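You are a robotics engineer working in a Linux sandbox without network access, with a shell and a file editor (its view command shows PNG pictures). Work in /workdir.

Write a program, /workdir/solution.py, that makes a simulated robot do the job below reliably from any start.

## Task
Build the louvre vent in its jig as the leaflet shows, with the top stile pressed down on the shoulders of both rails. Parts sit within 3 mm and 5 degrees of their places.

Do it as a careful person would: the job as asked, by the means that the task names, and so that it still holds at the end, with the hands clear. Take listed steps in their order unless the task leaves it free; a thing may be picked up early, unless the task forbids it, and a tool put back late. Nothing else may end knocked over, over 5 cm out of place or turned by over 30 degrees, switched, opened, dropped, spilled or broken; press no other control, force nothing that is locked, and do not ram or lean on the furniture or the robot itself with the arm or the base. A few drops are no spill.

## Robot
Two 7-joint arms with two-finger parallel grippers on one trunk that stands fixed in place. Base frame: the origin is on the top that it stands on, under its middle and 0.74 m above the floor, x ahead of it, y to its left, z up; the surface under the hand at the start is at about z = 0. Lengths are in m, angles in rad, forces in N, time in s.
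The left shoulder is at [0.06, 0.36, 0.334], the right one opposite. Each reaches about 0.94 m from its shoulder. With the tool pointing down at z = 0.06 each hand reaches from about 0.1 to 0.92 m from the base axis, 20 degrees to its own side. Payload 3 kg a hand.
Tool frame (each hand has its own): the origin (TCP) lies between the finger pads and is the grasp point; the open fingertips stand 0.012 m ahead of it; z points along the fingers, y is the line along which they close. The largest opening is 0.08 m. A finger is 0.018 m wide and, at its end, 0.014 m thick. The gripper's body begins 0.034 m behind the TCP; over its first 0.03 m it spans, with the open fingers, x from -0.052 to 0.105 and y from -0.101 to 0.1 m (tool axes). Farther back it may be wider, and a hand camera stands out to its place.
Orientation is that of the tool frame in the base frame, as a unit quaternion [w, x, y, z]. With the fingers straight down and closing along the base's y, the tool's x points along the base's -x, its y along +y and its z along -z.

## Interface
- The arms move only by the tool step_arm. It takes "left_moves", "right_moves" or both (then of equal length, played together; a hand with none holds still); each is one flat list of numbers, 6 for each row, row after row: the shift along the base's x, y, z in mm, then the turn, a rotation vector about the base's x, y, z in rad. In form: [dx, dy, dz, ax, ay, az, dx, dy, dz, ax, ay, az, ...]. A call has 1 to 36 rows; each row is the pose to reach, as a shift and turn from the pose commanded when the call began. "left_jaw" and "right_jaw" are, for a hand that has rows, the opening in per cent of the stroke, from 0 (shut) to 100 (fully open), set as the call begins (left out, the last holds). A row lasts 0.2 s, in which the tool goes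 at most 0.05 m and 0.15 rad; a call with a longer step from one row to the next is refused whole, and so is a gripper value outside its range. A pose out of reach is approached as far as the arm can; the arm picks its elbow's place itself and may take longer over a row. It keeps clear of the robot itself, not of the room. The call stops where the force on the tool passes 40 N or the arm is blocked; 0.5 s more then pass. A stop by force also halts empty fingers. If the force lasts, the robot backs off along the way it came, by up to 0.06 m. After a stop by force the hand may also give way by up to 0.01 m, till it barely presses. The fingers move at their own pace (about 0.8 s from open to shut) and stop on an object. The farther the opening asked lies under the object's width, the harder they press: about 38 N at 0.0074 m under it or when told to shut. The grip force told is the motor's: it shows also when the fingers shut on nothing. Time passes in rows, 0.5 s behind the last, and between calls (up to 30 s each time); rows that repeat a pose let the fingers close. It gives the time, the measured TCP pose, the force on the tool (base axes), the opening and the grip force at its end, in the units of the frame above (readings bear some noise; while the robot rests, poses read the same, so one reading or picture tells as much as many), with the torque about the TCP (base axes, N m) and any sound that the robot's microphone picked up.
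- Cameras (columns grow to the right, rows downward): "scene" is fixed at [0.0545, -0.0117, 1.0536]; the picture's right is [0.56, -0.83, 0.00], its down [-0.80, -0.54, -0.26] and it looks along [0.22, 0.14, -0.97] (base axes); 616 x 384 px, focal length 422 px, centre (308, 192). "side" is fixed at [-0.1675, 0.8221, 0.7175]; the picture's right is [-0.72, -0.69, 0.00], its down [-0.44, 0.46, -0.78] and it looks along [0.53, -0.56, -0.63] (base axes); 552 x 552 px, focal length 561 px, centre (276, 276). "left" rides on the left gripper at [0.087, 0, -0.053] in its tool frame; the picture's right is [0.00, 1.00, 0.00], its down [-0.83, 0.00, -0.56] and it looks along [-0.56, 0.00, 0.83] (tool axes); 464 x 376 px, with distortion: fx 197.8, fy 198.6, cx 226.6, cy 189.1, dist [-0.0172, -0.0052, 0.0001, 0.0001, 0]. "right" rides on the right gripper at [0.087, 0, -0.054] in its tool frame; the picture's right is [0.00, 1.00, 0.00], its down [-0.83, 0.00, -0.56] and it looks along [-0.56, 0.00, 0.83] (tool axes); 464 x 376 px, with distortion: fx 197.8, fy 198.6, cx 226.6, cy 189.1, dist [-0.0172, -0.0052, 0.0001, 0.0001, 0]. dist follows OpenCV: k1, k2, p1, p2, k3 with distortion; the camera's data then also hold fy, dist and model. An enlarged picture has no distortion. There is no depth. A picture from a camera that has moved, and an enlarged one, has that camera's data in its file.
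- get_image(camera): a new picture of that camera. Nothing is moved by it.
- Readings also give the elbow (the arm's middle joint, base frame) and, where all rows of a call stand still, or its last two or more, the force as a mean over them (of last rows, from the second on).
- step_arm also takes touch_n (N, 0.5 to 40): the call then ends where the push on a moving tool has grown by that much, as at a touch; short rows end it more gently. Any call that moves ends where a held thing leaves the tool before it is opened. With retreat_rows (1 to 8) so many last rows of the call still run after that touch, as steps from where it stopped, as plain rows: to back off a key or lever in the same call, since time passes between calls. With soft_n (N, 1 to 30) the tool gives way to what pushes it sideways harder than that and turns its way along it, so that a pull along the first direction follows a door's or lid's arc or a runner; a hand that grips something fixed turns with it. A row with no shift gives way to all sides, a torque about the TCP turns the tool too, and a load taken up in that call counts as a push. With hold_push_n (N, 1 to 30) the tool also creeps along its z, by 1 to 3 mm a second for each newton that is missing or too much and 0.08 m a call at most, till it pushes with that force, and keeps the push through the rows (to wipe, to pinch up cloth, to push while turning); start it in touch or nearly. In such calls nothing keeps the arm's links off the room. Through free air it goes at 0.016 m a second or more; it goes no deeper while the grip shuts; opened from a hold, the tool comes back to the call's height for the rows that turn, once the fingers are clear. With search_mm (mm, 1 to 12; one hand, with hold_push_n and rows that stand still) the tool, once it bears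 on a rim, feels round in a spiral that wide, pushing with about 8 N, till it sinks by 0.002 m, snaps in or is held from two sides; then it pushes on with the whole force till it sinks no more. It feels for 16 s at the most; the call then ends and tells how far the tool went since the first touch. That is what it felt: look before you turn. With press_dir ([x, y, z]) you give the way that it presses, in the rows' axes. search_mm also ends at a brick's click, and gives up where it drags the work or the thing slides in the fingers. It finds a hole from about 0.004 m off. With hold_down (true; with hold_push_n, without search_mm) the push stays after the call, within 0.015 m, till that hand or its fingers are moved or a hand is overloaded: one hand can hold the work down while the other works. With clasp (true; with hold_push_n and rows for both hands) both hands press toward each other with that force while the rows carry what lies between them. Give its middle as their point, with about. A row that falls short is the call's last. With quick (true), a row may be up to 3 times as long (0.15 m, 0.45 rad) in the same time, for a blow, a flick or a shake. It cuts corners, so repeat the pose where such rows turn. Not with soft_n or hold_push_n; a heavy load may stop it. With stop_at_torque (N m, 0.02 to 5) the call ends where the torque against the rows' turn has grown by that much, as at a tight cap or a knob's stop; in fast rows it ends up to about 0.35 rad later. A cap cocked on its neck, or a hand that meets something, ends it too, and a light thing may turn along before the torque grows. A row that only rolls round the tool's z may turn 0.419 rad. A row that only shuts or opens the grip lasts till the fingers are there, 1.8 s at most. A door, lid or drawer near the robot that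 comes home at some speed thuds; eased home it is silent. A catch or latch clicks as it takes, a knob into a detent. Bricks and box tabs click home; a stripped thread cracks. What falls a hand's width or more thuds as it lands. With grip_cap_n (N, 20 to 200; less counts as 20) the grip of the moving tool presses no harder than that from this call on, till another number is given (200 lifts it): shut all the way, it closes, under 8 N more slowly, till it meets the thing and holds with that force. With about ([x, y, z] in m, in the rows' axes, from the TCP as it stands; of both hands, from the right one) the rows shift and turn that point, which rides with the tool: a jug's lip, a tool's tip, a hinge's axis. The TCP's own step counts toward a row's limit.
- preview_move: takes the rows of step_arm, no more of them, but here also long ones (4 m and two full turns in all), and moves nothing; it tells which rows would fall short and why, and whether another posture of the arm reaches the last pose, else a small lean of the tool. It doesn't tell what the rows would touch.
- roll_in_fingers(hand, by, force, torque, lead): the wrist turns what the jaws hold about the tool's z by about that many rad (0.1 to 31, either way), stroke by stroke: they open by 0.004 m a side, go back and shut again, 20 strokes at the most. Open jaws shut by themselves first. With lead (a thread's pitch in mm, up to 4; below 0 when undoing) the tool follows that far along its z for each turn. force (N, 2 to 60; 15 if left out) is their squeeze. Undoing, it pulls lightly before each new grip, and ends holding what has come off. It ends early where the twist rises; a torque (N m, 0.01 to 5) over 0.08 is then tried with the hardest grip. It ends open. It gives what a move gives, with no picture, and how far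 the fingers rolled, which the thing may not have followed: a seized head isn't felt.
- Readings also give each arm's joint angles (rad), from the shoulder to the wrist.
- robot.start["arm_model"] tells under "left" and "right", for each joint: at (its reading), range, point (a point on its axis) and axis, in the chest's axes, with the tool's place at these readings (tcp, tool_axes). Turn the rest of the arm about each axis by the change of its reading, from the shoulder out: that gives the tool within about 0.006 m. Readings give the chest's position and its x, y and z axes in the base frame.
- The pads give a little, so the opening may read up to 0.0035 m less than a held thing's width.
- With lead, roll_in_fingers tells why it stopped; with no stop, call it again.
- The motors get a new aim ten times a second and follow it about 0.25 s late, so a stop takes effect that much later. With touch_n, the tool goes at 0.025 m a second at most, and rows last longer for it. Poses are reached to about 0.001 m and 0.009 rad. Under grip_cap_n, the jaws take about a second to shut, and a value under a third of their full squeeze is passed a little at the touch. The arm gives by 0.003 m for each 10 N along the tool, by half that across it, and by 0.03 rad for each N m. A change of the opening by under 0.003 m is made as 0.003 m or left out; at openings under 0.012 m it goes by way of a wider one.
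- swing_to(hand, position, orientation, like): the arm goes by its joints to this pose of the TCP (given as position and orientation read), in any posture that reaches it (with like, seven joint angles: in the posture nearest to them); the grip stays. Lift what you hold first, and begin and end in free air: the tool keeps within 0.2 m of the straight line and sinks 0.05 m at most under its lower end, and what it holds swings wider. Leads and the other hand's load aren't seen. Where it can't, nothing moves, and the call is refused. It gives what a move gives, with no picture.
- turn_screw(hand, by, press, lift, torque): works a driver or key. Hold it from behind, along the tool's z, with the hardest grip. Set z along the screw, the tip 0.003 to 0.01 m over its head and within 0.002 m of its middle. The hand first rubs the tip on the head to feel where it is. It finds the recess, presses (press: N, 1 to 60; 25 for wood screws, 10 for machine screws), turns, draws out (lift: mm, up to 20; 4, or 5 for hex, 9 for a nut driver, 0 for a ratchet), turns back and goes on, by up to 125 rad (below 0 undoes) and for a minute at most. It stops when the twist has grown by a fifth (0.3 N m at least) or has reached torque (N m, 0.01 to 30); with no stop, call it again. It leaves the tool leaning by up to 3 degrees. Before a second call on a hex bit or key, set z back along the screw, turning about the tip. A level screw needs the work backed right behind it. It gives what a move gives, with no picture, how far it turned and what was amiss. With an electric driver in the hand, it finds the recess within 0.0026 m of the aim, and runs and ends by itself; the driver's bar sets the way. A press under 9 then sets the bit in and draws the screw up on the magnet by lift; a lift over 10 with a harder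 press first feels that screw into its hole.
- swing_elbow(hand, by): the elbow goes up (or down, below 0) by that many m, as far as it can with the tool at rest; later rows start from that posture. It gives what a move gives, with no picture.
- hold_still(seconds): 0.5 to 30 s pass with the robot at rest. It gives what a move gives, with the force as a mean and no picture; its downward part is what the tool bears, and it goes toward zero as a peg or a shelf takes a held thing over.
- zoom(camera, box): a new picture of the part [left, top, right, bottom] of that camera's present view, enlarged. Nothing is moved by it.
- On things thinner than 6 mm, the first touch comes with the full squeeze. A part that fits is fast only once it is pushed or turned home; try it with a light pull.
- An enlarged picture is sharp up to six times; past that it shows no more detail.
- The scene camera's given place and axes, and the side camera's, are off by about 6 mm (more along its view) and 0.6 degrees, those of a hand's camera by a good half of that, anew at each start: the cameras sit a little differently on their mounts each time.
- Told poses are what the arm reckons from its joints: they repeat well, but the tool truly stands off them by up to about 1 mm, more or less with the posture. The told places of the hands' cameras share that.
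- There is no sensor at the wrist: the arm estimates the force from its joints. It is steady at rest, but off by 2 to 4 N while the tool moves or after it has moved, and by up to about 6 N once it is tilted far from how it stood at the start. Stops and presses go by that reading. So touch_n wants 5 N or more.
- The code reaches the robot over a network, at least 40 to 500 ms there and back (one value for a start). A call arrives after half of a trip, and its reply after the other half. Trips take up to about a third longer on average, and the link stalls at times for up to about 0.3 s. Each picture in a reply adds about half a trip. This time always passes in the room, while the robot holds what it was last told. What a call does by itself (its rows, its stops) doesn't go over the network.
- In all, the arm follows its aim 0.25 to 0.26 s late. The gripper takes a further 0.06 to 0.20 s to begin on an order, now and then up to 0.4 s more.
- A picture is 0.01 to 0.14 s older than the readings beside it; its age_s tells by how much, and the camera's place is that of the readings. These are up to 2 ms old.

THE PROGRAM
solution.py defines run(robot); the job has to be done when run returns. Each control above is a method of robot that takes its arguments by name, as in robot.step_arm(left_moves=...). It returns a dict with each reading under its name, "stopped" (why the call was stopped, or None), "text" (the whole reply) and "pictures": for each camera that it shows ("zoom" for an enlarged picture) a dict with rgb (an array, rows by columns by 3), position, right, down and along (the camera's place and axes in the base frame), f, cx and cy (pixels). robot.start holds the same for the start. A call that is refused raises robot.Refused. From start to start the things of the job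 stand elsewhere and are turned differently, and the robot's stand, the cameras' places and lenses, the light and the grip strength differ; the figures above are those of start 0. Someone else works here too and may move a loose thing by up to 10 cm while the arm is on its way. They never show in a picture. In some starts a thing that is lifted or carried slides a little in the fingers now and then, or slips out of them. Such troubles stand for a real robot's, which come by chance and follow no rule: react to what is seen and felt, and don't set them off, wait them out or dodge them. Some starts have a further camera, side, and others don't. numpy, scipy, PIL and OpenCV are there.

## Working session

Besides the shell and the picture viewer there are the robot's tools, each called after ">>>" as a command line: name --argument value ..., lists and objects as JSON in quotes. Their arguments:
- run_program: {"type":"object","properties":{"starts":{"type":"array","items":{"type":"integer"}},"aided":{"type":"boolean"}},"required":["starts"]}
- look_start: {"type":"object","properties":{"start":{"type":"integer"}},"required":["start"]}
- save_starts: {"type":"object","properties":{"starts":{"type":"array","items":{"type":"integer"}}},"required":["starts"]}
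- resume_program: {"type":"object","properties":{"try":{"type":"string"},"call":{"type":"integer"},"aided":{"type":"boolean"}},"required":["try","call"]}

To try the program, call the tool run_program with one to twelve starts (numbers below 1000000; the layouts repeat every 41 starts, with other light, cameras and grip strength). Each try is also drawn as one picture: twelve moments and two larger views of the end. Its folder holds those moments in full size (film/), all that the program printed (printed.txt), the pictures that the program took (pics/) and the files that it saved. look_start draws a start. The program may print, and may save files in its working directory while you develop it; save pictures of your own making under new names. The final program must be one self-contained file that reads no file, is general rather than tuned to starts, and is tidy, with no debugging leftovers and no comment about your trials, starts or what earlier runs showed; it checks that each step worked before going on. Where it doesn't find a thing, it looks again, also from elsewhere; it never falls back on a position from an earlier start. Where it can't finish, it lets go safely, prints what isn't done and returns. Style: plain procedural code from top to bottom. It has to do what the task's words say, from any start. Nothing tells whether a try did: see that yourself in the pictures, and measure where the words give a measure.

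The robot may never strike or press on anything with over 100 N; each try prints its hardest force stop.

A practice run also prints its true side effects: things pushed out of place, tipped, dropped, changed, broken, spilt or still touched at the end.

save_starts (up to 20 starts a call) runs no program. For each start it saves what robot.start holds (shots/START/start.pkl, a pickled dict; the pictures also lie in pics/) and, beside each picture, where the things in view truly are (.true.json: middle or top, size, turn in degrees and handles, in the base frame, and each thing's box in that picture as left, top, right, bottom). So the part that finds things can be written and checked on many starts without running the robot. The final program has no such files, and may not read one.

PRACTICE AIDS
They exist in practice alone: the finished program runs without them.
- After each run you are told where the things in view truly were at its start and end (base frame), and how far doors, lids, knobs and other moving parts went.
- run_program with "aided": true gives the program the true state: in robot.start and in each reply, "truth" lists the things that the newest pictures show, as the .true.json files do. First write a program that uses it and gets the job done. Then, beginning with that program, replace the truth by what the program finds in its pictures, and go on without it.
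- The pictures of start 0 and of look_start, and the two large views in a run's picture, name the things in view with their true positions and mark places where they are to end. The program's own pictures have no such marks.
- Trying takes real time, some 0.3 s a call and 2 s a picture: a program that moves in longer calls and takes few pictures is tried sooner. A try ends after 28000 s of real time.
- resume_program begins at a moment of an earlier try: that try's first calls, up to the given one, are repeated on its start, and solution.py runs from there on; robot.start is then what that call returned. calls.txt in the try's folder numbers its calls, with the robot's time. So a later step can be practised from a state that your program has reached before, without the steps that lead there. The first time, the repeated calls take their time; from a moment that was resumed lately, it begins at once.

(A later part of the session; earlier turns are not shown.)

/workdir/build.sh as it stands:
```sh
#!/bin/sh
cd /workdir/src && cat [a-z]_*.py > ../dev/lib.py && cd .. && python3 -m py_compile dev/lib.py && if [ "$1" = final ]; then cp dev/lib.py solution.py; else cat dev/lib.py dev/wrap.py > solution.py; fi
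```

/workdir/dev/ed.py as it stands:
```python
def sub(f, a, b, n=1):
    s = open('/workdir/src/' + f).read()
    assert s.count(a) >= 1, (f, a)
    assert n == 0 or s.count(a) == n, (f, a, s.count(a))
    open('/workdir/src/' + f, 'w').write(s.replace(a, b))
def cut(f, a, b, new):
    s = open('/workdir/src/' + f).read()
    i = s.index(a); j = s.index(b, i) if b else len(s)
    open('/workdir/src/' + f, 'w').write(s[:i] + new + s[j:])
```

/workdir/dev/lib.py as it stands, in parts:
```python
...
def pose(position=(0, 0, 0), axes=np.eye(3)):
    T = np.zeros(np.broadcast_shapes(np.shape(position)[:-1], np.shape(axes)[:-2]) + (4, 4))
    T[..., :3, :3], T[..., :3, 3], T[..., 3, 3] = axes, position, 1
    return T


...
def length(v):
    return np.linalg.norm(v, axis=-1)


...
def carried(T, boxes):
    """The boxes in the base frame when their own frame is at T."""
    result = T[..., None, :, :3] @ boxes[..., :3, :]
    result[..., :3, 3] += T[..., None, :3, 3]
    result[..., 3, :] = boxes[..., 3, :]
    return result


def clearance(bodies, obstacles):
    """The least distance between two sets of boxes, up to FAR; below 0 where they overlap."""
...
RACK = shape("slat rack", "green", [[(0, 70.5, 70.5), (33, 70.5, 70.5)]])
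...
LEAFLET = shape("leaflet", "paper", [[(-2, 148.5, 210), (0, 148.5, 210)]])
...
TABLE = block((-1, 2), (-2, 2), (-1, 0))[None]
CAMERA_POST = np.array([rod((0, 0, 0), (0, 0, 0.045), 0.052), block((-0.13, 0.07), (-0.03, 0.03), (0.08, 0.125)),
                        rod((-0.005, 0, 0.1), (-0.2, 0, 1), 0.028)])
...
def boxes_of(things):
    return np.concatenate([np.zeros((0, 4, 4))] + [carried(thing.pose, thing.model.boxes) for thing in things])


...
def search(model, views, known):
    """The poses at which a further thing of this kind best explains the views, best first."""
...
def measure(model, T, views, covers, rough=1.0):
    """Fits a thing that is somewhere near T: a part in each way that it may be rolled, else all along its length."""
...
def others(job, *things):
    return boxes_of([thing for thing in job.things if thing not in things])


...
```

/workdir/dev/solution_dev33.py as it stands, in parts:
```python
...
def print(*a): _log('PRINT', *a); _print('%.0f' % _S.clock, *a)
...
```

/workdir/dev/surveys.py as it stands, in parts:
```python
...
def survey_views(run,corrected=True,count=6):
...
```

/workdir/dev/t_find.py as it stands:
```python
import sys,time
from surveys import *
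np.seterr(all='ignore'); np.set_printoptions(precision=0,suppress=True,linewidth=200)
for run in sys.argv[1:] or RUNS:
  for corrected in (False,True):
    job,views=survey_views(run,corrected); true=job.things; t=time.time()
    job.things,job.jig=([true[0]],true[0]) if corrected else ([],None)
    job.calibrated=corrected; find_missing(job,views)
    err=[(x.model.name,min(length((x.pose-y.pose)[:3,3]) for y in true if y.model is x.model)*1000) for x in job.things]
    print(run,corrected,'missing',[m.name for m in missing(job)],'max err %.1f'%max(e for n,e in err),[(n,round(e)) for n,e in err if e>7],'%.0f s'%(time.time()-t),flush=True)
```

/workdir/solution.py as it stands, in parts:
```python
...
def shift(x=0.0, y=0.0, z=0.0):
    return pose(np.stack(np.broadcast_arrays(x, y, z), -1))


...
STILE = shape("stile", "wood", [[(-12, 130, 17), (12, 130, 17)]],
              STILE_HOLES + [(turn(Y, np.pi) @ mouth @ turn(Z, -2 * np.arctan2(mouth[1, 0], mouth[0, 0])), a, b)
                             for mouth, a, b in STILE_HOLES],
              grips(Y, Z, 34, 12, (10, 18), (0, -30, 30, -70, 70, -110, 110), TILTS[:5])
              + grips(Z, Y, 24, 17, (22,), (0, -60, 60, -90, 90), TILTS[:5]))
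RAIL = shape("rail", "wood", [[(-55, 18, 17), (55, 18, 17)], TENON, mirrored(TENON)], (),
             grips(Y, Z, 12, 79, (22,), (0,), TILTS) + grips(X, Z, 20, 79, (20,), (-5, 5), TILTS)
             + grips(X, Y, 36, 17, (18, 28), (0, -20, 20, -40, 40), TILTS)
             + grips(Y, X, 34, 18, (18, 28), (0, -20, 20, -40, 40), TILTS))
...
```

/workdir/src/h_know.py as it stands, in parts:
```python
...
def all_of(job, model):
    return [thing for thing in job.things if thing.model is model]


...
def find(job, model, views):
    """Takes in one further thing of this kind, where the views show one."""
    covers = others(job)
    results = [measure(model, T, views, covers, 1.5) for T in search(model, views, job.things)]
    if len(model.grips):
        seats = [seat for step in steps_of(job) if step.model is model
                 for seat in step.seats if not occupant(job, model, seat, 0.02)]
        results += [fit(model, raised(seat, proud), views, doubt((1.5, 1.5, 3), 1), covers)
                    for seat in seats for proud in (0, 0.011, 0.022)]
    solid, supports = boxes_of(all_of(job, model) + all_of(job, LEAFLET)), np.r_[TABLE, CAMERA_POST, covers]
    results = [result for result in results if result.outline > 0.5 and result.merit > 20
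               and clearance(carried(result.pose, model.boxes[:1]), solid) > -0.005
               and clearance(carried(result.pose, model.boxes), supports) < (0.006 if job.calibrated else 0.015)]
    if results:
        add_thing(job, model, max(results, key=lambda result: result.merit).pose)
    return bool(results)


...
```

View /tmp/r.png

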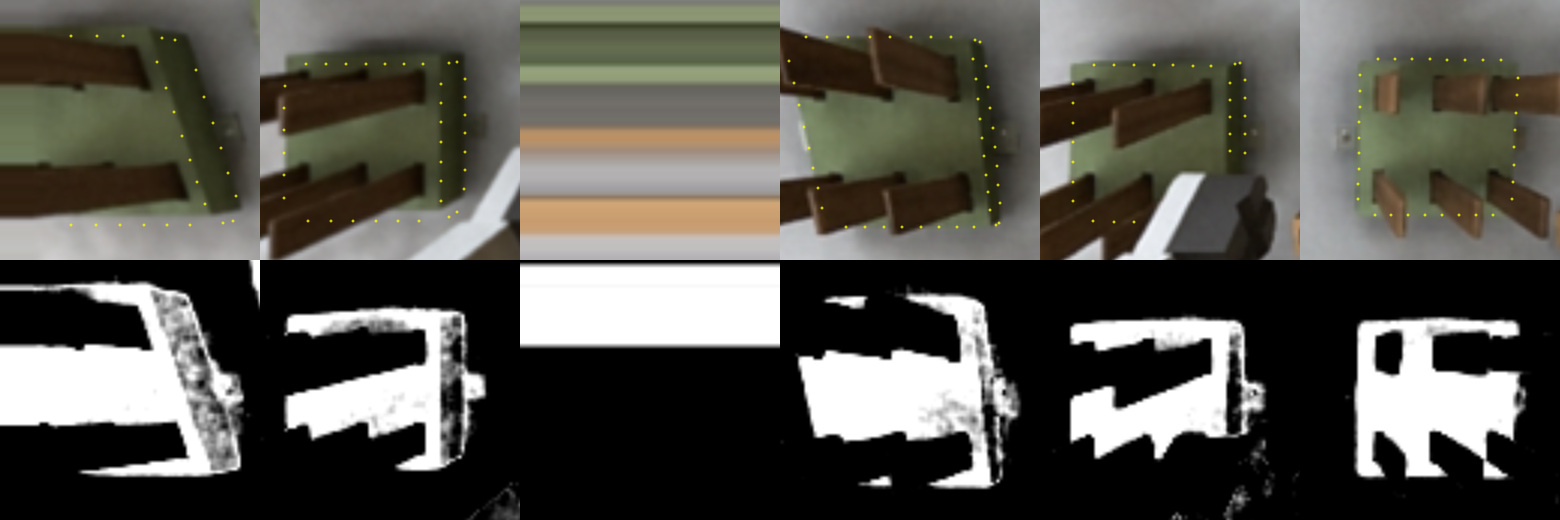

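```bash
cd /workdir; export OMP_NUM_THREADS=1; python3 - <<'EOF'
import sys; sys.path.insert(0,'dev')
from ed import *
sub('h_know.py','''                    for seat in seats for proud in (0, 0.011, 0.022)]
    solid, supports = boxes_of(all_of(job, model) + all_of(job, LEAFLET)), np.r_[TABLE, CAMERA_POST, covers]
    results = [result for result in results if result.outline > 0.5 and result.merit > 20
               and clearance(carried(result.pose, model.boxes[:1]), solid) > -0.005
               and clearance(carried(result.pose, model.boxes), supports) < (0.006 if job.calibrated else 0.015)]
''','''                    for seat in seats for proud in (0, 0.011, 0.022)]
        supports = np.r_[TABLE, CAMERA_POST, covers]
        results = [result for result in results if clearance(carried(result.pose, model.boxes), supports) < 0.006]
    solid = boxes_of(all_of(job, model) + all_of(job, LEAFLET))
    results = [result for result in results if result.outline > 0.5 and result.merit > 20
               and clearance(carried(result.pose, model.boxes[:1]), solid) > -0.005]
''')
EOF
./build.sh; cd dev; (python3 t_find.py 038_start87 029_start80 025_start59 > /tmp/ja.txt 2>&1 &) ; python3 t_find.py 038_start93 025_start70 038_start101 025_start67; cat /tmp/ja.txt
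```

```text
038_start93 False missing [] max err 31.0 [('slat', 7), ('stile', 31)] 37 s
038_start93 True missing [] max err 30.2 [('stile', 30)] 28 s
025_start70 False missing ['slat rack', 'slat'] max err 19.9 [('leaflet', 8), ('stile', 7), ('rail', 7), ('slat', 20), ('slat', 9)] 44 s
025_start70 True missing [] max err 2.5 [] 27 s
038_start101 False missing ['slat rack', 'slat'] max err 18.8 [('rail stand', 8), ('leaflet', 8), ('rail', 9), ('rail', 9), ('slat', 8), ('slat', 13), ('slat', 19), ('slat', 8)] 55 s
038_start101 True missing [] max err 2.0 [] 29 s
025_start67 False missing ['slat rack', 'slat'] max err 21.1 [('jig', 8), ('rail stand', 8), ('stile', 9), ('rail', 8), ('rail', 8), ('slat', 21), ('slat', 20), ('slat', 14), ('slat', 8)] 51 s
025_start67 True missing [] max err 3.5 [] 25 s
038_start87 False missing [] max err 61.0 [('jig', 9), ('stile', 27), ('stile', 61), ('rail', 16)] 36 s
038_start87 True missing [] max err 5.9 [] 31 s
029_start80 False missing ['slat rack', 'slat'] max err 499.9 [('leaflet', 7), ('rail', 8), ('rail', 500), ('slat', 9)] 46 s
029_start80 True missing ['slat rack', 'slat'] max err 538.2 [('rail', 511), ('slat', 538)] 46 s
025_start59 False missing ['slat rack', 'slat'] max err 23.2 [('slat', 18), ('slat', 15), ('slat', 8), ('slat', 9), ('slat', 23)] 53 s
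025_start59 True missing ['slat rack', 'slat'] max err 20.0 [('slat', 8), ('slat', 20), ('slat', 9)] 47 s
```

```bash
cd /workdir; grep 'found (' runs/038_start93/log.txt | grep -o 'stile \[[^]]*\]'; grep 'measure stile' runs/038_start93/log.txt | cut -c1-130; cd dev; export OMP_NUM_THREADS=1; cat > t_rack.py <<'EOF'
import sys,time
from surveys import *
np.seterr(all='ignore'); np.set_printoptions(precision=0,suppress=True,linewidth=200)
for run in sys.argv[1:]:
  out=[]
  for corr in (False,True):
    job,views=survey_views(run,corr); true=job.things; job.things=[true[0]]
    Tt=true[1].pose
    rs=[measure(RACK,T,views,others(job),1.5) for T in search(RACK,views,job.things)]
    good=[r for r in rs if length((r.pose-Tt)[:3,3])<0.012 and abs(np.sin(2*np.arctan2(r.pose[1,0],r.pose[0,0])))<0.2]; bad=[r for r in rs if r not in good]
    for g in (good,bad):
        r=max(g,key=lambda r:r.merit) if g else None
        out.append('%.2f/%.0f'%(r.outline,r.merit) if r else '-')
  print(run,*out,flush=True)
EOF
R=$(cd ../runs; ls -d 025_* 029_* 033_* 038_*); A=$(echo "$R" | awk 'NR%2'); B=$(echo "$R" | awk 'NR%2==0'); (python3 t_rack.py $A > /tmp/ja.txt 2>&1 &); python3 t_rack.py $B > /tmp/jb.txt 2>&1; sleep 15; cat /tmp/ja.txt /tmp/jb.txt | sort -k4 | sed 's/_start/_/' | awk '{printf "%s; ", $0} END {print ""}'
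```

```text
stile [342.  24.  13.]
stile [406.  -5.  14.]
stile [367.  -6.  12.]
 142.7   measure stile f011 out 0.95 sides 0.95 merit 317 [341.3  23.9  11.7] up [ 0. -0.  1.] 
 587.0   measure stile f069 out 0.98 sides 0.98 merit 331 [406.   -6.   13.2] up [-0.  0.  1.] 
 660.2   measure stile f071 out 0.99 sides 0.99 merit 335 [367.5  -5.4  13.4] up [-0.  0.  1.] 
025_59 0.51/35 0.29/9 0.46/48 0.29/7; 029_80 0.39/34 0.28/5 0.48/50 0.37/14; 025_67 0.43/36 0.22/-1 0.54/56 0.40/35; 029_77 0.55/47 0.34/7 0.57/62 0.29/3; 033_57 0.61/58 0.58/27 0.58/69 0.51/33; 038_102 0.53/52 0.42/20 0.59/73 0.35/12; 025_66 0.54/58 0.29/2 0.59/75 0.34/31; 025_62 0.53/52 0.33/22 0.59/79 0.48/31; 038_87 0.55/57 0.29/7 0.60/57 0.27/6; 029_72 0.53/55 0.28/9 0.60/70 0.31/12; 038_100 0.58/64 0.29/5 0.60/72 0.36/14; 033_50 0.58/61 0.34/10 0.60/74 0.31/12; 025_45 0.58/77 0.50/48 0.61/70 0.21/2; 033_85 0.61/65 0.31/11 0.61/72 0.26/27; 038_89 0.60/51 0.35/28 0.61/72 0.47/39; 033_109 0.60/50 0.19/4 0.61/73 0.39/31; 038_101 0.48/52 0.19/0 0.61/74 0.37/32; 025_61 0.56/55 0.42/19 0.61/76 0.35/17; 038_97 0.62/81 0.24/6 0.61/90 0.31/32; 038_103 0.61/65 0.34/25 0.62/74 0.35/34; 025_60 0.64/78 0.54/50 0.62/78 0.51/52; 029_75 0.62/72 0.33/5 0.62/79 0.40/19; 025_70 0.46/55 0.27/10 0.63/77 0.29/20; 033_86 0.64/75 0.23/0 0.63/81 0.50/51; 033_63 0.55/60 0.52/28 0.63/82 0.59/43; 029_73 0.63/75 0.41/33 0.63/83 0.34/7; 025_65 0.55/59 0.36/30 0.64/79 0.36/39; 033_53 0.61/71 0.27/13 0.64/91 0.28/17; 029_46 0.55/53 0.27/9 0.65/80 0.36/15; 038_96 0.58/66 0.29/9 0.65/81 0.40/35; 038_92 0.66/74 0.37/17 0.65/86 0.42/20; 025_43 0.62/67 0.30/19 0.66/78 0.23/21; 038_93 0.62/54 0.25/6 0.66/85 0.27/11; 029_71 0.65/70 0.50/41 0.66/88 0.21/1; 029_79 0.67/84 - 0.66/91 -; 029_74 0.68/83 0.23/1 0.68/85 0.29/17; 033_84 0.66/85 0.28/27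 0.68/89 0.29/27; 033_41 0.67/85 0.33/30 0.68/93 0.29/21; 033_49 0.60/67 0.43/34 0.69/91 0.52/53; 038_88 0.66/80 0.25/12 0.69/97 0.27/4; 025_69 0.68/60 0.26/14 0.70/78 0.18/-9; 029_76 0.66/75 0.28/18 0.70/81 0.29/16; 033_83 0.69/80 0.19/13 0.70/92 0.31/23; 029_78 0.65/70 0.25/15 0.72/78 0.38/23; 033_54 0.64/71 0.21/-1 0.72/87 0.29/21; 025_64 0.63/67 0.23/2 0.72/89 0.30/24; 038_99 0.71/88 0.31/20 0.72/97 0.32/10; 029_82 0.59/68 0.21/13 0.73/98 0.27/5; 
```

```bash
cd /workdir; export OMP_NUM_THREADS=1; python3 - <<'EOF'
import sys; sys.path.insert(0,'dev')
from ed import *
sub('h_know.py','''    solid = boxes_of(all_of(job, model) + all_of(job, LEAFLET))
    results = [result for result in results if result.outline > 0.5 and result.merit > 20
''','''    solid, least = boxes_of(all_of(job, model) + all_of(job, LEAFLET)), 0.35 if model is RACK else 0.5
    results = [result for result in results if result.outline > least and result.merit > 20
''')
sub('h_know.py','''    """Takes in one further thing of this kind, where the views show one."""
''','''    """Takes in one further thing of this kind, where the views show one. Slats hide much of the rack's outline."""
''')
EOF
./build.sh; cd dev; (python3 t_find.py 029_start80 025_start67 > /tmp/ja.txt 2>&1 &) ; python3 t_find.py 025_start59 025_start70; sleep 5; cat /tmp/ja.txt; cd ..
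cat >> solution.py <<'EOF'
_calibrate2 = calibrate
def calibrate(job, views):
    _calibrate2(job, views)
    for k, t in enumerate(all_of(job, STILE)): t.pose = t.pose @ shift(0.03 * (1 - 2 * k))
    for k, t in enumerate(all_of(job, RAIL)): t.pose = t.pose @ shift(z=0.022 * (1 - 2 * k))
EOF
```

```text
025_start59 False missing [] max err 5.8 [] 32 s
025_start59 True missing [] max err 2.7 [] 27 s
025_start70 False missing [] max err 9.2 [('slat', 7), ('slat', 9), ('leaflet', 8), ('stile', 8), ('rail', 7)] 31 s
025_start70 True missing [] max err 2.5 [] 25 s
029_start80 False missing [] max err 7.5 [('leaflet', 7), ('rail', 7)] 35 s
029_start80 True missing [] max err 3.1 [] 29 s
025_start67 False missing [] max err 8.7 [('jig', 8), ('rail stand', 8), ('stile', 9), ('rail', 8), ('rail', 8)] 31 s
025_start67 True missing [] max err 3.5 [] 26 s
```

>>> run_program --starts '[87,93,80,59]'

```text
start 87: the program ran to its end; ended at 1506 s after 826 calls; force stops 1, the hardest at 231 N; side effects: none; picture: runs/039_start87/film.png
truly, at the start (base frame, m): slotted stile middle [0.413, -0.023, 0.012], turned -87.0 degrees; slotted stile middle [0.511, -0.084, 0.012], turned -90.0 degrees; vent rail middle [0.234, 0.327, 0.017], turned 169.0 degrees; vent rail middle [0.363, 0.19, 0.019], turned -102.0 degrees; louvre slat middle [0.368, -0.246, 0.085], turned 0.0 degrees; louvre slat middle [0.368, -0.298, 0.085], turned 0.0 degrees; louvre slat middle [0.368, -0.354, 0.085], turned 0.0 degrees; louvre slat middle [0.452, -0.25, 0.085], turned 0.0 degrees; louvre slat middle [0.452, -0.298, 0.085], turned 0.0 degrees; louvre slat middle [0.452, -0.35, 0.085], turned 0.0 degrees; leaflet middle [0.652, 0.002, 0.133], turned -91.0 degrees
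truly, at the end (base frame, m): slotted stile middle [0.335, 0.0, 0.024], turned 90.0 degrees; slotted stile middle [0.335, 0.0, 0.158], turned -90.0 degrees; vent rail middle [0.335, -0.113, 0.091], turned -90.0 degrees; vent rail middle [0.335, 0.111, 0.091], turned -90.0 degrees; louvre slat middle [0.335, 0.075, 0.091], turned -45.0 degrees; louvre slat middle [0.335, 0.015, 0.091], turned -45.0 degrees; louvre slat middle [0.335, -0.045, 0.091], turned -45.0 degrees; louvre slat middle [0.335, 0.045, 0.091], turned -45.0 degrees; louvre slat middle [0.335, -0.015, 0.091], turned -45.0 degrees; louvre slat middle [0.335, -0.075, 0.091], turned -45.0 degrees
646 the bottom stile did not go in
683 the stile is not in its seat
843 the stile is not in its seat
1157 the rail is not where it was
1259 the rail is not where it was
1506 The vent is built.
1506 cpu 307 s real 2616 s calls 826

start 93: the program ran to its end; ended at 889 s after 446 calls; force stops 0; side effects: none; picture: runs/039_start93/film.png
truly, at the start (base frame, m): slotted stile middle [0.341, 0.024, 0.012], turned -95.0 degrees; slotted stile middle [0.405, -0.005, 0.012], turned -89.0 degrees; vent rail middle [0.427, 0.347, 0.017], turned 32.0 degrees; vent rail middle [0.349, 0.179, 0.018], turned 66.0 degrees; louvre slat middle [0.268, -0.246, 0.085], turned 0.0 degrees; louvre slat middle [0.268, -0.298, 0.085], turned 0.0 degrees; louvre slat middle [0.268, -0.354, 0.085], turned 0.0 degrees; louvre slat middle [0.352, -0.25, 0.085], turned 0.0 degrees; louvre slat middle [0.352, -0.298, 0.085], turned 0.0 degrees; louvre slat middle [0.352, -0.35, 0.085], turned 0.0 degrees; leaflet middle [0.547, -0.012, 0.133], turned -87.0 degrees
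truly, at the end (base frame, m): slotted stile middle [0.235, 0.0, 0.024], turned 90.0 degrees; slotted stile middle [0.235, 0.0, 0.158], turned -90.0 degrees; vent rail middle [0.235, -0.112, 0.091], turned -90.0 degrees; vent rail middle [0.235, 0.112, 0.091], turned 90.0 degrees; louvre slat middle [0.235, 0.075, 0.091], turned 135.0 degrees; louvre slat middle [0.235, 0.015, 0.091], turned 135.0 degrees; louvre slat middle [0.235, -0.045, 0.091], turned -45.0 degrees; louvre slat middle [0.235, 0.045, 0.091], turned -45.0 degrees; louvre slat middle [0.235, -0.015, 0.091], turned -45.0 degrees; louvre slat middle [0.235, -0.075, 0.091], turned -45.0 degrees
135 the stile is not where it was
383 the slat slipped out of the left hand
496 the rail is not where it was
608 the rail is not where it was
726 the stile is not where it was
889 The vent is built.
889 cpu 209 s real 1363 s calls 446

start 80: the program ran to its end; ended at 1082 s after 504 calls; force stops 0; side effects: none; picture: runs/039_start80/film.png
truly, at the start (base frame, m): slotted stile middle [0.364, 0.003, 0.012], turned -84.0 degrees; slotted stile middle [0.438, -0.042, 0.012], turned -86.0 degrees; vent rail middle [0.56, 0.259, 0.017], turned 111.0 degrees; vent rail middle [0.307, 0.231, 0.017], turned -150.0 degrees; louvre slat middle [0.318, -0.246, 0.085], turned 0.0 degrees; louvre slat middle [0.318, -0.298, 0.085], turned 0.0 degrees; louvre slat middle [0.318, -0.354, 0.085], turned 0.0 degrees; louvre slat middle [0.402, -0.25, 0.085], turned 0.0 degrees; louvre slat middle [0.402, -0.298, 0.085], turned 0.0 degrees; louvre slat middle [0.402, -0.35, 0.085], turned 0.0 degrees; leaflet middle [0.61, -0.022, 0.133], turned -93.0 degrees
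truly, at the end (base frame, m): slotted stile middle [0.285, 0.0, 0.024], turned 90.0 degrees; slotted stile middle [0.285, 0.0, 0.158], turned 90.0 degrees; vent rail middle [0.285, 0.112, 0.091], turned -90.0 degrees; vent rail middle [0.285, -0.112, 0.091], turned -90.0 degrees; louvre slat middle [0.285, 0.075, 0.091], turned -45.0 degrees; louvre slat middle [0.285, 0.015, 0.091], turned -45.0 degrees; louvre slat middle [0.285, -0.045, 0.091], turned -45.0 degrees; louvre slat middle [0.285, 0.045, 0.091], turned -45.0 degrees; louvre slat middle [0.285, -0.015, 0.091], turned -45.0 degrees; louvre slat middle [0.285, -0.075, 0.091], turned -45.0 degrees
248 the bottom stile did not go in
318 the bottom stile did not go in
328 the stile has slid in the left hand
698 the rail is not where it was
829 the rail is not where it was
953 the stile is not where it was
1023 the stile has slid in the right hand
1082 The vent is built.
1082 cpu 210 s real 1831 s calls 504

start 59: the program ran to its end; ended at 1164 s after 550 calls; force stops 2, the hardest at 40 N; side effects: none; picture: runs/039_start59/film.png
truly, at the start (base frame, m): slotted stile middle [0.374, -0.036, 0.012], turned -98.0 degrees; slotted stile middle [0.495, -0.015, 0.012], turned -86.0 degrees; vent rail middle [0.489, 0.273, 0.017], turned -174.0 degrees; vent rail middle [0.208, 0.233, 0.017], turned 9.0 degrees; louvre slat middle [0.318, -0.246, 0.085], turned 0.0 degrees; louvre slat middle [0.318, -0.298, 0.085], turned 0.0 degrees; louvre slat middle [0.318, -0.354, 0.085], turned 0.0 degrees; louvre slat middle [0.402, -0.25, 0.085], turned 0.0 degrees; louvre slat middle [0.402, -0.298, 0.085], turned 0.0 degrees; louvre slat middle [0.402, -0.35, 0.085], turned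 0.0 degrees; leaflet middle [0.634, 0.0, 0.133], turned -90.0 degrees
truly, at the end (base frame, m): slotted stile middle [0.285, 0.0, 0.024], turned 90.0 degrees; slotted stile middle [0.285, 0.0, 0.158], turned -90.0 degrees; vent rail middle [0.285, 0.112, 0.091], turned 90.0 degrees; vent rail middle [0.285, -0.112, 0.091], turned 90.0 degrees; louvre slat middle [0.285, 0.075, 0.091], turned -45.0 degrees; louvre slat middle [0.285, 0.015, 0.091], turned -45.0 degrees; louvre slat middle [0.285, -0.045, 0.091], turned -45.0 degrees; louvre slat middle [0.285, 0.045, 0.091], turned -45.0 degrees; louvre slat middle [0.285, -0.015, 0.091], turned -45.0 degrees; louvre slat middle [0.285, -0.075, 0.091], turned -45.0 degrees
238 the bottom stile did not go in
304 the bottom stile did not go in
307 the stile has slid in the right hand
503 the slat slipped out of the left hand
532 the slat is not where it was
759 the rail is not where it was
884 the rail is not where it was
994 the stile is not where it was
1164 The vent is built.
1164 cpu 233 s real 1813 s calls 550
```

```bash
cd /workdir; ./build.sh; grep -n 'STOP' runs/039_start87/log.txt runs/039_start59/log.txt | cut -c1-200; sed -n '15,400p' runs/039_start87/log.txt | grep -v SWING | cut -c1-150 | head -36
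```

```text
runs/039_start87/log.txt:100: 408.1     STOP stopped in row 5 (right hand): the force on the tool passed its limit at 231 N (the readings are from after the stop); the commanded pose is now the measur
runs/039_start59/log.txt:112: 338.6   STOP stopped in row 2 (right hand): the force on the tool passed its limit at 40 N (the readings are from after the stop); the commanded pose is now the measured 
runs/039_start59/log.txt:115: 340.8     STOP stopped in row 7 (right hand): the force on the tool passed its limit at 40 N (the readings are from after the stop); the commanded pose is now the measure
runs/039_start59/log.txt:151: 502.8   STOP stopped (left hand): the held thing left the tool; the commanded pose is now the measured one gaps 0.0 0.0409
 103.7 fit calibrate jig f010 out 0.94 sides 0.94 n 142 merit 199 d [-0.1  1.4  1.7] [ 0.2 -0.1  0.1] 
 103.7 found (30 s) slat rack [ 411. -299.   -0.]; slat [ 368. -246.   85.]; slat [ 454. -349.   84.]; slat [ 452. -248.   85.]; slat [ 369. -298.   8
 103.7 calibrated jig [335.7  -0.2   0. ] [array([ 0.6, -0.8,  0.4,  4. ,  1.6, -3.5]), array([-1.5,  1. ,  7.8,  1.7, -5.9, -2.2])] parked [array([ 0
 103.7 study stile
 140.0   measure stile f011 out 0.66 sides 0.81 merit 243 [415.3 -53.   11.5] up [0. 0. 1.] 
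 140.0 pick right stile at [415.3 -53.   11.5] grip [ 0.  0. 14.] z[ 0.  0. -1.] y[0. 1. 0.] cost 2.0
 154.3   fit look_again stile f012 out 0.93 sides 0.93 n 100 merit 131 d [-0.1 -0.8  0.8] [0.1 0.  0.1] 
 161.7   closed right gap 33.8 of 34.0
 164.9   fit measure_load stile f013 out 0.96 sides 0.96 n 150 merit 191 d [-0.1  0.5  0. ] [-0.  -0.   0.3] 
 164.9 put right the bottom stile cost 0.6
 168.8   fit measure_load stile f014 out 0.96 sides 0.96 n 156 merit 206 d [-0.3  0.1 -0.3] [-0.1  0.   0.2] 
 172.4   fit measure_load stile f015 out 0.91 sides 0.94 n 191 merit 224 d [-0.4 -0.4  0.1] [0.1 0.  0.1] 
 176.5   feel right F 18 short 17.7 at [335.9  -0.9  43.4] force [-0.9  0.5 -1.9] load [335.5  -0.6  28.7]
 176.5   wiggle right
 183.2   feel right F 15 short 17.2 at [335.7  -0.8  42.9] force [-1.3 -1.   1.1] load [335.3  -0.5  28.2]
 183.2   wiggle right
 190.1   feel right F 15 short 16.4 at [336.2  -0.4  42.1] force [-0.5 -0.5 -1.6] load [335.8  -0.1  27.4]
 194.4   fit check_seated stile f016 out 0.97 sides 0.97 n 226 merit 261 d [0.3 0.4 1.8] [ 2.6  0.  -0.1] 
 194.4 pick right stile at [336.    0.3  29.2] grip [ 0.  0. 14.] z[ 0.  0. -1.] y[0. 1. 0.] cost 1.5
 200.0   fit look_again stile f017 out 0.93 sides 0.93 n 100 merit 122 d [0.5 0.  0.1] [0.3 0.  0. ] 
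 206.7   closed right gap 33.8 of 34.0
 209.8   fit measure_load stile f018 out 0.88 sides 0.94 n 195 merit 221 d [-0.1 -0.2 -0.1] [ 0.2 -0.   0.1] 
 209.8 put right the bottom stile cost 0.7
 213.2   fit measure_load stile f019 out 0.96 sides 0.96 n 155 merit 194 d [-0.2  0.1  0.5] [-0.2  0.  -0. ] 
 217.0   fit measure_load stile f020 out 0.91 sides 0.94 n 189 merit 220 d [-0.1 -0.2 -0.5] [ 0.2 -0.  -0.1] 
 221.2   feel right F 18 short 17.9 at [335.7   0.7  42.9] force [-0.2 -1.7  2.2] load [335.6   0.3  28.9]
 221.2   wiggle right
 227.9   feel right F 15 short 17.6 at [335.7   0.4  42.6] force [-1.  -1.2  0.7] load [335.6  -0.   28.6]
 227.9   wiggle right
 234.9   feel right F 15 short 16.9 at [336.2   0.4  41.9] force [ 0.3 -1.1  0. ] load [336.1  -0.   27.9]
 239.0   fit check_seated stile f021 out 0.97 sides 0.97 n 225 merit 258 d [0.2 0.4 1.3] [2.6 0.  0. ] 
 239.0 pick right stile at [335.8   0.2  29.2] grip [ 0.  0. 14.] z[ 0.  0. -1.] y[0. 1. 0.] cost 1.5
 244.8   fit look_again stile f022 out 0.93 sides 0.93 n 101 merit 125 d [0.4 0.1 0.2] [0.3 0.  0.1] 
 251.3   closed right gap 33.8 of 34.0
 254.4   fit measure_load stile f023 out 0.88 sides 0.94 n 192 merit 215 d [ 0.1  0.1 -0.5] [ 0.2 -0.   0.3] 
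 254.4 put right the bottom stile cost 0.7
```

```bash
cd /workdir; sed -n '15,400p' runs/039_start80/log.txt | grep -v 'SWING\|wiggle' | cut -c1-140 | head -12; echo; n=$(grep -n STOP runs/039_start87/log.txt | head -1 | cut -d: -f1); sed -n "$((n-12)),$((n+8))p" runs/039_start87/log.txt | cut -c1-170
```

```text
 118.5 found (29 s) slat rack [ 360. -300.   -0.]; slat [ 318. -247.   85.]; slat [ 401. -250.   84.]; slat [ 402. -299.   84.]; slat [ 318.
 118.5 calibrated jig [285.2   0.1   0. ] [array([ 1.6,  3.2, -4.2,  1.2,  0.4, -1.3]), array([ 0.5, -1.4, -1.7,  6.1,  1.7, -5. ])] parked 
 118.5 study stile
 156.9   measure stile f011 out 0.83 sides 0.85 merit 236 [360.7  32.7  13.4] up [-0.  0.  1.] 
 156.9 pick left stile at [360.7  32.7  13.4] grip [ 0.  0. 14.] z[ 0.  0. -1.] y[ 0. -1.  0.] cost 2.5
 165.2   fit look_again stile f012 out 0.93 sides 0.93 n 96 merit 120 d [-0.1  0.8 -0.8] [0.2 0.  0. ] 
 173.4   closed left gap 33.8 of 34.0
 176.8   fit measure_load stile f013 out 0.94 sides 0.94 n 137 merit 168 d [-0.1 -0.7 -0.9] [-0.2 -0.   0.3] 
 176.8 put left the bottom stile cost 0.6
 182.2   fit measure_load stile f014 out 0.54 sides 0.89 n 140 merit 183 d [-0.1  0.1  0.4] [0.  0.  0.3] 
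 182.2   fit measure_load stile f015 out 0.65 sides 0.93 n 243 merit 310 d [-0.1  0.1  0.4] [0.  0.  0.3] 
 182.2   fit measure_load stile f016 out 0.28 sides 0.28 n 146 merit 25 d [ 0.  -9.5  4.1] [-7.6 -0.  -0.1] 

 372.5 pick right stile at [335.5  -0.3  29.1] grip [ 0.   0.  15.9] z[-0.3  0.  -1. ] y[0. 1. 0.] cost 3.0
 379.1   fit look_again stile f037 out 0.89 sides 0.89 n 98 merit 116 d [0.2 0.3 0.1] [0.2 0.  0.2] 
 385.4   closed right gap 33.8 of 34.0
 388.6   fit measure_load stile f038 out 0.88 sides 0.91 n 158 merit 185 d [-0.  -0.  -0.1] [ 0.2 -0.   0.2] 
 388.6 put right the bottom stile cost 2.1
 388.6   SWING right off [-0.06, 0.0, 0.06, -0.0, -0.02, 0.01, 0.01]
 392.2   fit measure_load stile f039 out 0.88 sides 0.91 n 156 merit 187 d [-0.  -0.5 -0.1] [-0.  -0.  -0.1] 
 395.7   fit measure_load stile f040 out 0.91 sides 0.92 n 156 merit 187 d [-0.4  0.3  0.2] [ 0.  -0.   0.1] 
 399.9   feel right F 18 short 18.0 at [336.1   0.2  44.8] force [-0.5  0.8 -0.7] load [335.7  -0.   29. ]
 399.9   wiggle right
 406.7   feel right F 15 short 17.6 at [336.4   0.2  44.4] force [-0.4  0.3 -0.8] load [336.   -0.1  28.6]
 406.7   wiggle right
 408.1     STOP stopped in row 5 (right hand): the force on the tool passed its limit at 231 N (the readings are from after the stop); the commanded pose is now the measu
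 411.0   feel right F 15 short 16.3 at [336.3   1.6  43. ] force [-1.7 -0.1 -2.1] load [335.9   1.4  27.2]
 415.1   fit check_seated stile f041 out 0.95 sides 0.95 n 188 merit 224 d [0.4 2.8 2.3] [2.4 0.  0.1] 
 415.1 pick right stile at [336.1   2.6  29.5] grip [ 0.  0. 14.] z[ 0.  0. -1.] y[0. 1. 0.] cost 2.2
 421.9   fit look_again stile f042 out 0.92 sides 0.92 n 100 merit 123 d [ 0.5  0.1 -0.1] [0.4 0.  0. ] 
 428.8   closed right gap 33.8 of 34.0
 432.0   fit measure_load stile f043 out 0.88 sides 0.94 n 195 merit 218 d [ 0.1 -0.3 -0.2] [ 0.4 -0.   0. ] 
 432.0 put right the bottom stile cost 0.9
 432.0   SWING right off [-0.09, 0.01, 0.08, -0.0, -0.03, 0.01, 0.03]
```

```bash
cd /workdir; for d in runs/02[0-9]_* runs/033_* runs/038_* runs/039_*; do [ -f $d/log.txt ] || continue; n=$(grep -c ' wiggle' $d/log.txt); [ $n -gt 0 ] && echo -n "$(basename $d):$n "; done; echo; for d in runs/025_* runs/029_* runs/038_start{88,89,9?,10?}; do grep -H -B1 -A1 ' wiggle' $d/log.txt | grep -v '^--' | sed 's/runs\///; s/\/log.txt//; s/force.*load/load/' | cut -c1-130; done | head -40; sed -n 106,118p runs/039_start59/log.txt | cut -c1-150; grep -B2 STOP runs/038_start87/log.txt | cut -c1-130
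```

```text
025_start66:1 025_start67:1 029_start71:1 029_start74:1 029_start80:1 038_start87:40 038_start88:3 038_start89:2 038_start96:1 039_start59:10 039_start80:8 039_start87:32 
025_start66- 178.0   feel right F 18 short 13.6 at [286.3  50.2  43.1] load [285.3  50.3  28.6]
025_start66: 178.0   wiggle right
025_start66- 184.1   feel right F 18 short 8.4 at [286.5  50.4  37.9] load [285.5  50.4  23.4]
025_start67- 224.8   feel right F 18 short 13.4 at [285.3  -0.3  42.8] load [285.   -0.4  28.4]
025_start67: 224.8   wiggle right
025_start67- 231.2   STOP stopped in row 6 (right hand): the force on the tool passed its limit at 72 N (the readings are from aft
029_start71- 161.9   feel right F 18 short 13.2 at [285.3  50.   43.3] load [284.7  50.   28.2]
029_start71: 161.9   wiggle right
029_start71- 168.8   feel right F 15 short 8.4 at [285.1  50.6  38.5] load [284.5  50.7  23.4]
029_start74- 156.6   feel right F 18 short 12.6 at [334.7  99.6  42.4] load [334.5  99.4  27.6]
029_start74: 156.6   wiggle right
029_start74- 163.8   feel right F 15 short 8.2 at [335.1 100.2  38. ] load [334.9 100.1  23.2]
029_start80- 229.1   feel right F 18 short 15.8 at [285.9  61.4  45.2] load [285.5  -0.3  30.9]
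029_start80: 229.1   wiggle right
029_start80- 236.8   feel right F 15 short 8.9 at [286.1  62.2  38.3] load [285.6   0.4  24.2]
038_start88- 176.6   feel right F 18 short 17.8 at [334.9 150.1  42.7] load [335.  149.9  28.8]
038_start88: 176.6   wiggle right
038_start88- 183.7   feel right F 15 short 12.4 at [335.2 150.9  37.3] load [335.4 150.7  23.4]
038_start88- 593.2   feel left F 18 short 36.2 at [337.5  38.9 184.3] load [336.6  37.7 114.1]
038_start88: 593.2   wiggle left
038_start88- 600.3   feel left F 15 short 36.1 at [336.5  39.  184.2] load [335.7  37.7 114. ]
038_start88: 600.3   wiggle left
038_start88- 607.3   feel left F 15 short 35.9 at [336.8  39.5 184. ] load [336.2  38.2 113.8]
038_start89- 209.0   feel right F 18 short 16.4 at [335.5  70.6  41.2] load [335.7 100.   27.4]
038_start89: 209.0   wiggle right
038_start89- 215.9   feel right F 15 short 16.0 at [335.5  70.9  40.8] load [335.7 100.2  26.9]
038_start89: 215.9   wiggle right
038_start89- 222.8   feel right F 15 short 12.0 at [335.8  71.3  36.8] load [335.9 100.7  23. ]
038_start96- 185.9   feel left F 18 short 17.9 at [284.4  20.7  43.5] load [284.7  50.7  28.8]
038_start96: 185.9   wiggle left
038_start96- 193.2   feel left F 15 short 12.3 at [284.4  20.3  37.9] load [284.8  50.3  23.2]
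 307.4 PRINT the stile has slid in the right hand
 307.4 put right the bottom stile cost 2.5
 321.4   fit measure_load stile f071 out 0.98 sides 0.98 n 149 merit 187 d [-0.8 -0.5 -0.4] [0.1 0.  0. ] 
 326.1   fit measure_load stile f072 out 0.98 sides 0.98 n 123 merit 174 d [-0.3 -0.3  0.5] [-0.1 -0.   0.1] 
 331.7   feel right F 18 short 15.5 at [285.   29.3  38.4] force [ 0.4 -1.4 -1.8] load [284.8   0.1  26.7]
 331.7   wiggle right
 338.6   STOP stopped in row 2 (right hand): the force on the tool passed its limit at 40 N (the readings are from after the stop); the commanded pose
 338.6   feel right F 15 short 15.5 at [285.   29.   38.4] force [ 0.  -2.  -0.4] load [284.7  -0.1  26.5]
 338.6   wiggle right
 340.8     STOP stopped in row 7 (right hand): the force on the tool passed its limit at 40 N (the readings are from after the stop); the commanded po
 343.8   feel right F 15 short 15.5 at [285.4  29.8  38.4] force [-1.1 -4.8  6. ] load [285.1   0.6  26.6]
 348.4   fit check_seated stile f073 out 0.97 sides 0.97 n 133 merit 200 d [ 0.5  0.4 -2.7] [-0.   0.1 -0. ] 
 348.4 pick left slat at [ 316.9 -246.2   85.5] grip [ 0.  0. 71.] z[ 0.  0. -1.] y[-1.  0.  0.] cost 1.3
 562.3   feel left F 18 short 19.7 at [335.9 -33.4  43.1] force [0.2 1.1 3.4] load [335.8 -34.7  30.7]
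 562.3   wiggle left
 568.6   STOP stopped in row 3 (left hand): the force on the tool passed its limit at 40 N (the readings are from after the stop);
--
1175.5 hand_over left stile grip [-70.   0.  -6.] z[0. 0. 1.] y[ 0. -1.  0.] cost 15.0
1175.5   SWING left off [0.64, 0.29, 0.12, -0.2, -0.78, -0.54, 1.32]
1182.6   STOP stopped (left hand): the force on the tool passed its limit at 40 N (the readings are from after the stop); the comm
```

```bash
cd /workdir; wc -l src/*.py; cat src/f_find.py
```

```text
  161 src/a_geom.py
  109 src/b_kit.py
  143 src/c_arm.py
  351 src/d_plan.py
  143 src/e_fit.py
  120 src/f_find.py
  133 src/g_act.py
  268 src/h_know.py
  285 src/i_job.py
 1713 total


# ---------------------------------------------------------------- finding things

def masked(view, boxes):
    """The pixels in which the view shows any of the boxes."""
    height, width = view.rgb.shape[:2]
    pixels = np.stack(np.meshgrid(np.arange(1, width, 3), np.arange(1, height, 3)), -1)
    mask = hidden(view.pose[:3, 3] + 2 * rays(view, pixels.reshape(-1, 2)), view.pose[:3, 3], boxes)
    return cv2.resize(mask.reshape(pixels.shape[:2]).astype(np.float32), (width, height)) > 0.2


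def evidence(view, model, known):
    """How each pixel speaks for a further thing of this kind, from -1 to 1."""
    if model is LEAFLET:
        blank = cv2.morphologyEx(cv2.GaussianBlur(view.rgb, (0, 0), 1), cv2.MORPH_CLOSE, np.ones((15, 15)))
        printed = 13 * cv2.GaussianBlur(np.float32(view.rgb[..., 2] < 0.75 * blank[..., 2]), (0, 0), 11)
        bright, warm = 6 * (blank[..., 2] - 0.8), 25 * (blank[..., 0] / blank[..., 2] - 1)
        result = np.clip(np.minimum.reduce([printed, bright, warm]), 0, 1) - 0.35
    else:
        match = {colour: likeness(view.rgb, colour) for colour in TINTS}
        expanse = cv2.GaussianBlur(match[model.colour], (0, 0), view.f / 10)
        result = match[model.colour] * (1 - 0.6 * expanse) + np.maximum.reduce(list(match.values())) - 1
        known = [thing for thing in known if (thing.model.colour == "green") == (model.colour == "green")]
    result[masked(view, np.concatenate([view.covers, boxes_of(known)]))] = 0
    return cv2.GaussianBlur(result.astype(np.float32), (0, 0), 1)


def reach_down(model, T):
    """How far the part reaches below its middle."""
    return -(T[..., 2, :3] @ model.edges[~model.hollow, 0].T).min(-1)


def lying(model, states):
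    """Poses for rows of x, y, height of the lowest point, yaw, pitch and roll."""
    x, y, lift, yaw, pitch, roll = np.moveaxis(states, -1, 0)
    T = flat(x, y, lift, yaw) @ turn(Y, pitch) @ turn(X, roll) @ model.rest
    return T if model is LEAFLET else raised(T, reach_down(model, T))


def skin(model):
    """Points spread evenly just inside the model's edges."""
    edges = model.edges[~model.hollow, :2]
    lengths = length(edges[:, 1] - edges[:, 0])
    marks = np.c_[lengths.cumsum() - lengths, lengths.cumsum() - 1e-9].ravel()
    return 0.92 * np.stack([np.interp(np.linspace(0, lengths.sum(), 40), marks, edges[..., k].ravel())
                            for k in range(3)], -1)


def seen_at(views, maps, points):
    """What each view's map holds where it shows the points."""
    return np.array([sample(image, project(view, points)[0]) for view, image in zip(views, maps)])


def search(model, views, known):
    """The poses at which a further thing of this kind best explains the views, best first."""
    random, count = np.random.default_rng(len(known)), 12000
    maps, spots = [evidence(view, model, known) for view in views], skin(model)
    free = np.array([1, 1, 1, 1, 1, 1] if len(model.grips) else [1, 1, 0, 1, 0, 0])
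    states = random.uniform((0.1, -0.5, -0.25, -np.pi, -np.pi / 2, -np.pi / 2),
                            (0.8, 0.6, 0.15, np.pi, np.pi / 2, np.pi / 2), (count, 6)) * free
    states[:, 2] = np.maximum(states[:, 2], 0) ** 2 / 0.15
    on_edge = np.outer(random.integers(2, size=count // 2), [0, 0, 0, np.pi / 2]) * free[2:]
    states[::2, 2:] = states[::2, 2:] * [0, 1, 0, 0] + on_edge
    if model is LEAFLET:
        states[:, 3] /= 5
        spots = np.r_[spots, random.uniform(-0.9, 0.9, (60, 3)) * model.half]
    else:
        eyes, ways = [], []
        for view, image in zip(views, maps):
            ways.append(rays(view, np.argwhere(image > 0.3)[:, ::-1]))
            eyes.append(np.tile(view.pose[:3, 3], (len(ways[-1]), 1)))
        eyes, ways = np.concatenate(eyes), np.concatenate(ways)
        hits = (eyes - ways * (eyes / ways)[:, 2:])[:, :2]
        on_table = np.flatnonzero((ways[:, 2] < 0) & np.all(np.abs(hits - [0.35, 0.08]) < [0.5, 0.68], 1))
        if not len(on_table):
            return []
        chosen = random.choice(on_table, count)
        runs = (lying(model, states)[:, 2, 3] - eyes[chosen, 2]) / ways[chosen, 2]
        states[:, :2] = (eyes[chosen] + ways[chosen] * runs[:, None])[:, :2]

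    def rate(states):
        score = seen_at(views, maps, apply(lying(model, states), spots)).mean((0, 2))
        return score - 0.02 * np.tanh(states[:, 2] / 0.01 + np.abs(states[:, 4]) / 0.1) - 0.3 * states[:, 2]

    def best_apart(states, scores, most):
        poses, kept = lying(model, states), []
        marks = np.c_[poses[:, :3, 3], 0.03 * np.cos(2 * states[:, 3]), 0.03 * np.sin(2 * states[:, 3])]
        while len(kept) < most and np.isfinite(scores).any():
            kept.append(scores.argmax())
            scores = np.where(length(marks - marks[kept[-1]]) < 0.03, -np.inf, scores)
        return states[kept]

    states = best_apart(states, rate(states), 40)
    for size in np.geomspace(1, 0.1, 16):
        steps = random.normal(size=(len(states), 24, 6)) * [0.015, 0.015, 0.015, 0.15, 0.2, 0.4] * free * size
        tried = states[:, None] + steps * (random.random(steps.shape) < np.linspace(0, 0.9, 24)[:, None])
        tried[..., 2] = np.maximum(tried[..., 2], 0)
        states = tried[np.arange(len(tried)), rate(tried.reshape(-1, 6)).reshape(len(tried), -1).argmax(1)]
    return lying(model, best_apart(states, rate(states), 4))


def measure(model, T, views, covers, rough=1.0):
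    """Fits a thing that is somewhere near T: a part in each way that it may be rolled, else all along its length."""
    level = doubt(np.array([3, 3, 1.5]) * rough, np.array([0.2, 0.2, 2]) * rough)
    if len(model.grips):
        T = T @ inv(model.rest)
        square = pose(T[:3, 3] * [1, 1, 0], axes_along(Z, np.cross(Z, T[:3, 0]) + 1e-9))
        tilted = pose(T[:3, 3], axes_along(np.cross(T[:3, 0], square[:3, 1]), square[:3, 1]))
        rolls = turn(X, np.arange(8 // len(model.symmetries)) * np.pi / 2) @ model.rest
        starts = raised(square @ rolls, reach_down(model, rolls)) if abs(T[2, 0]) < 0.2 and T[2, 3] < 0.04 else []
    else:
        starts = T @ pose(np.outer(np.arange(-3, 4) * 0.02, np.eye(3)[model.half.argmax()]))
    results = [fit(model, start, views, level, covers) for start in starts]
    for result in results:
        result.merit *= 1.15
    if len(model.grips) and all(result.outline < 0.8 for result in results):
        free = doubt(3 * rough, np.array([10, 2, 2]) * rough, T[:3, :3])
        results += [fit(model, start, views, free, covers) for start in np.concatenate([T @ rolls, tilted @ rolls])]
    return max(results, key=lambda result: result.merit)
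```

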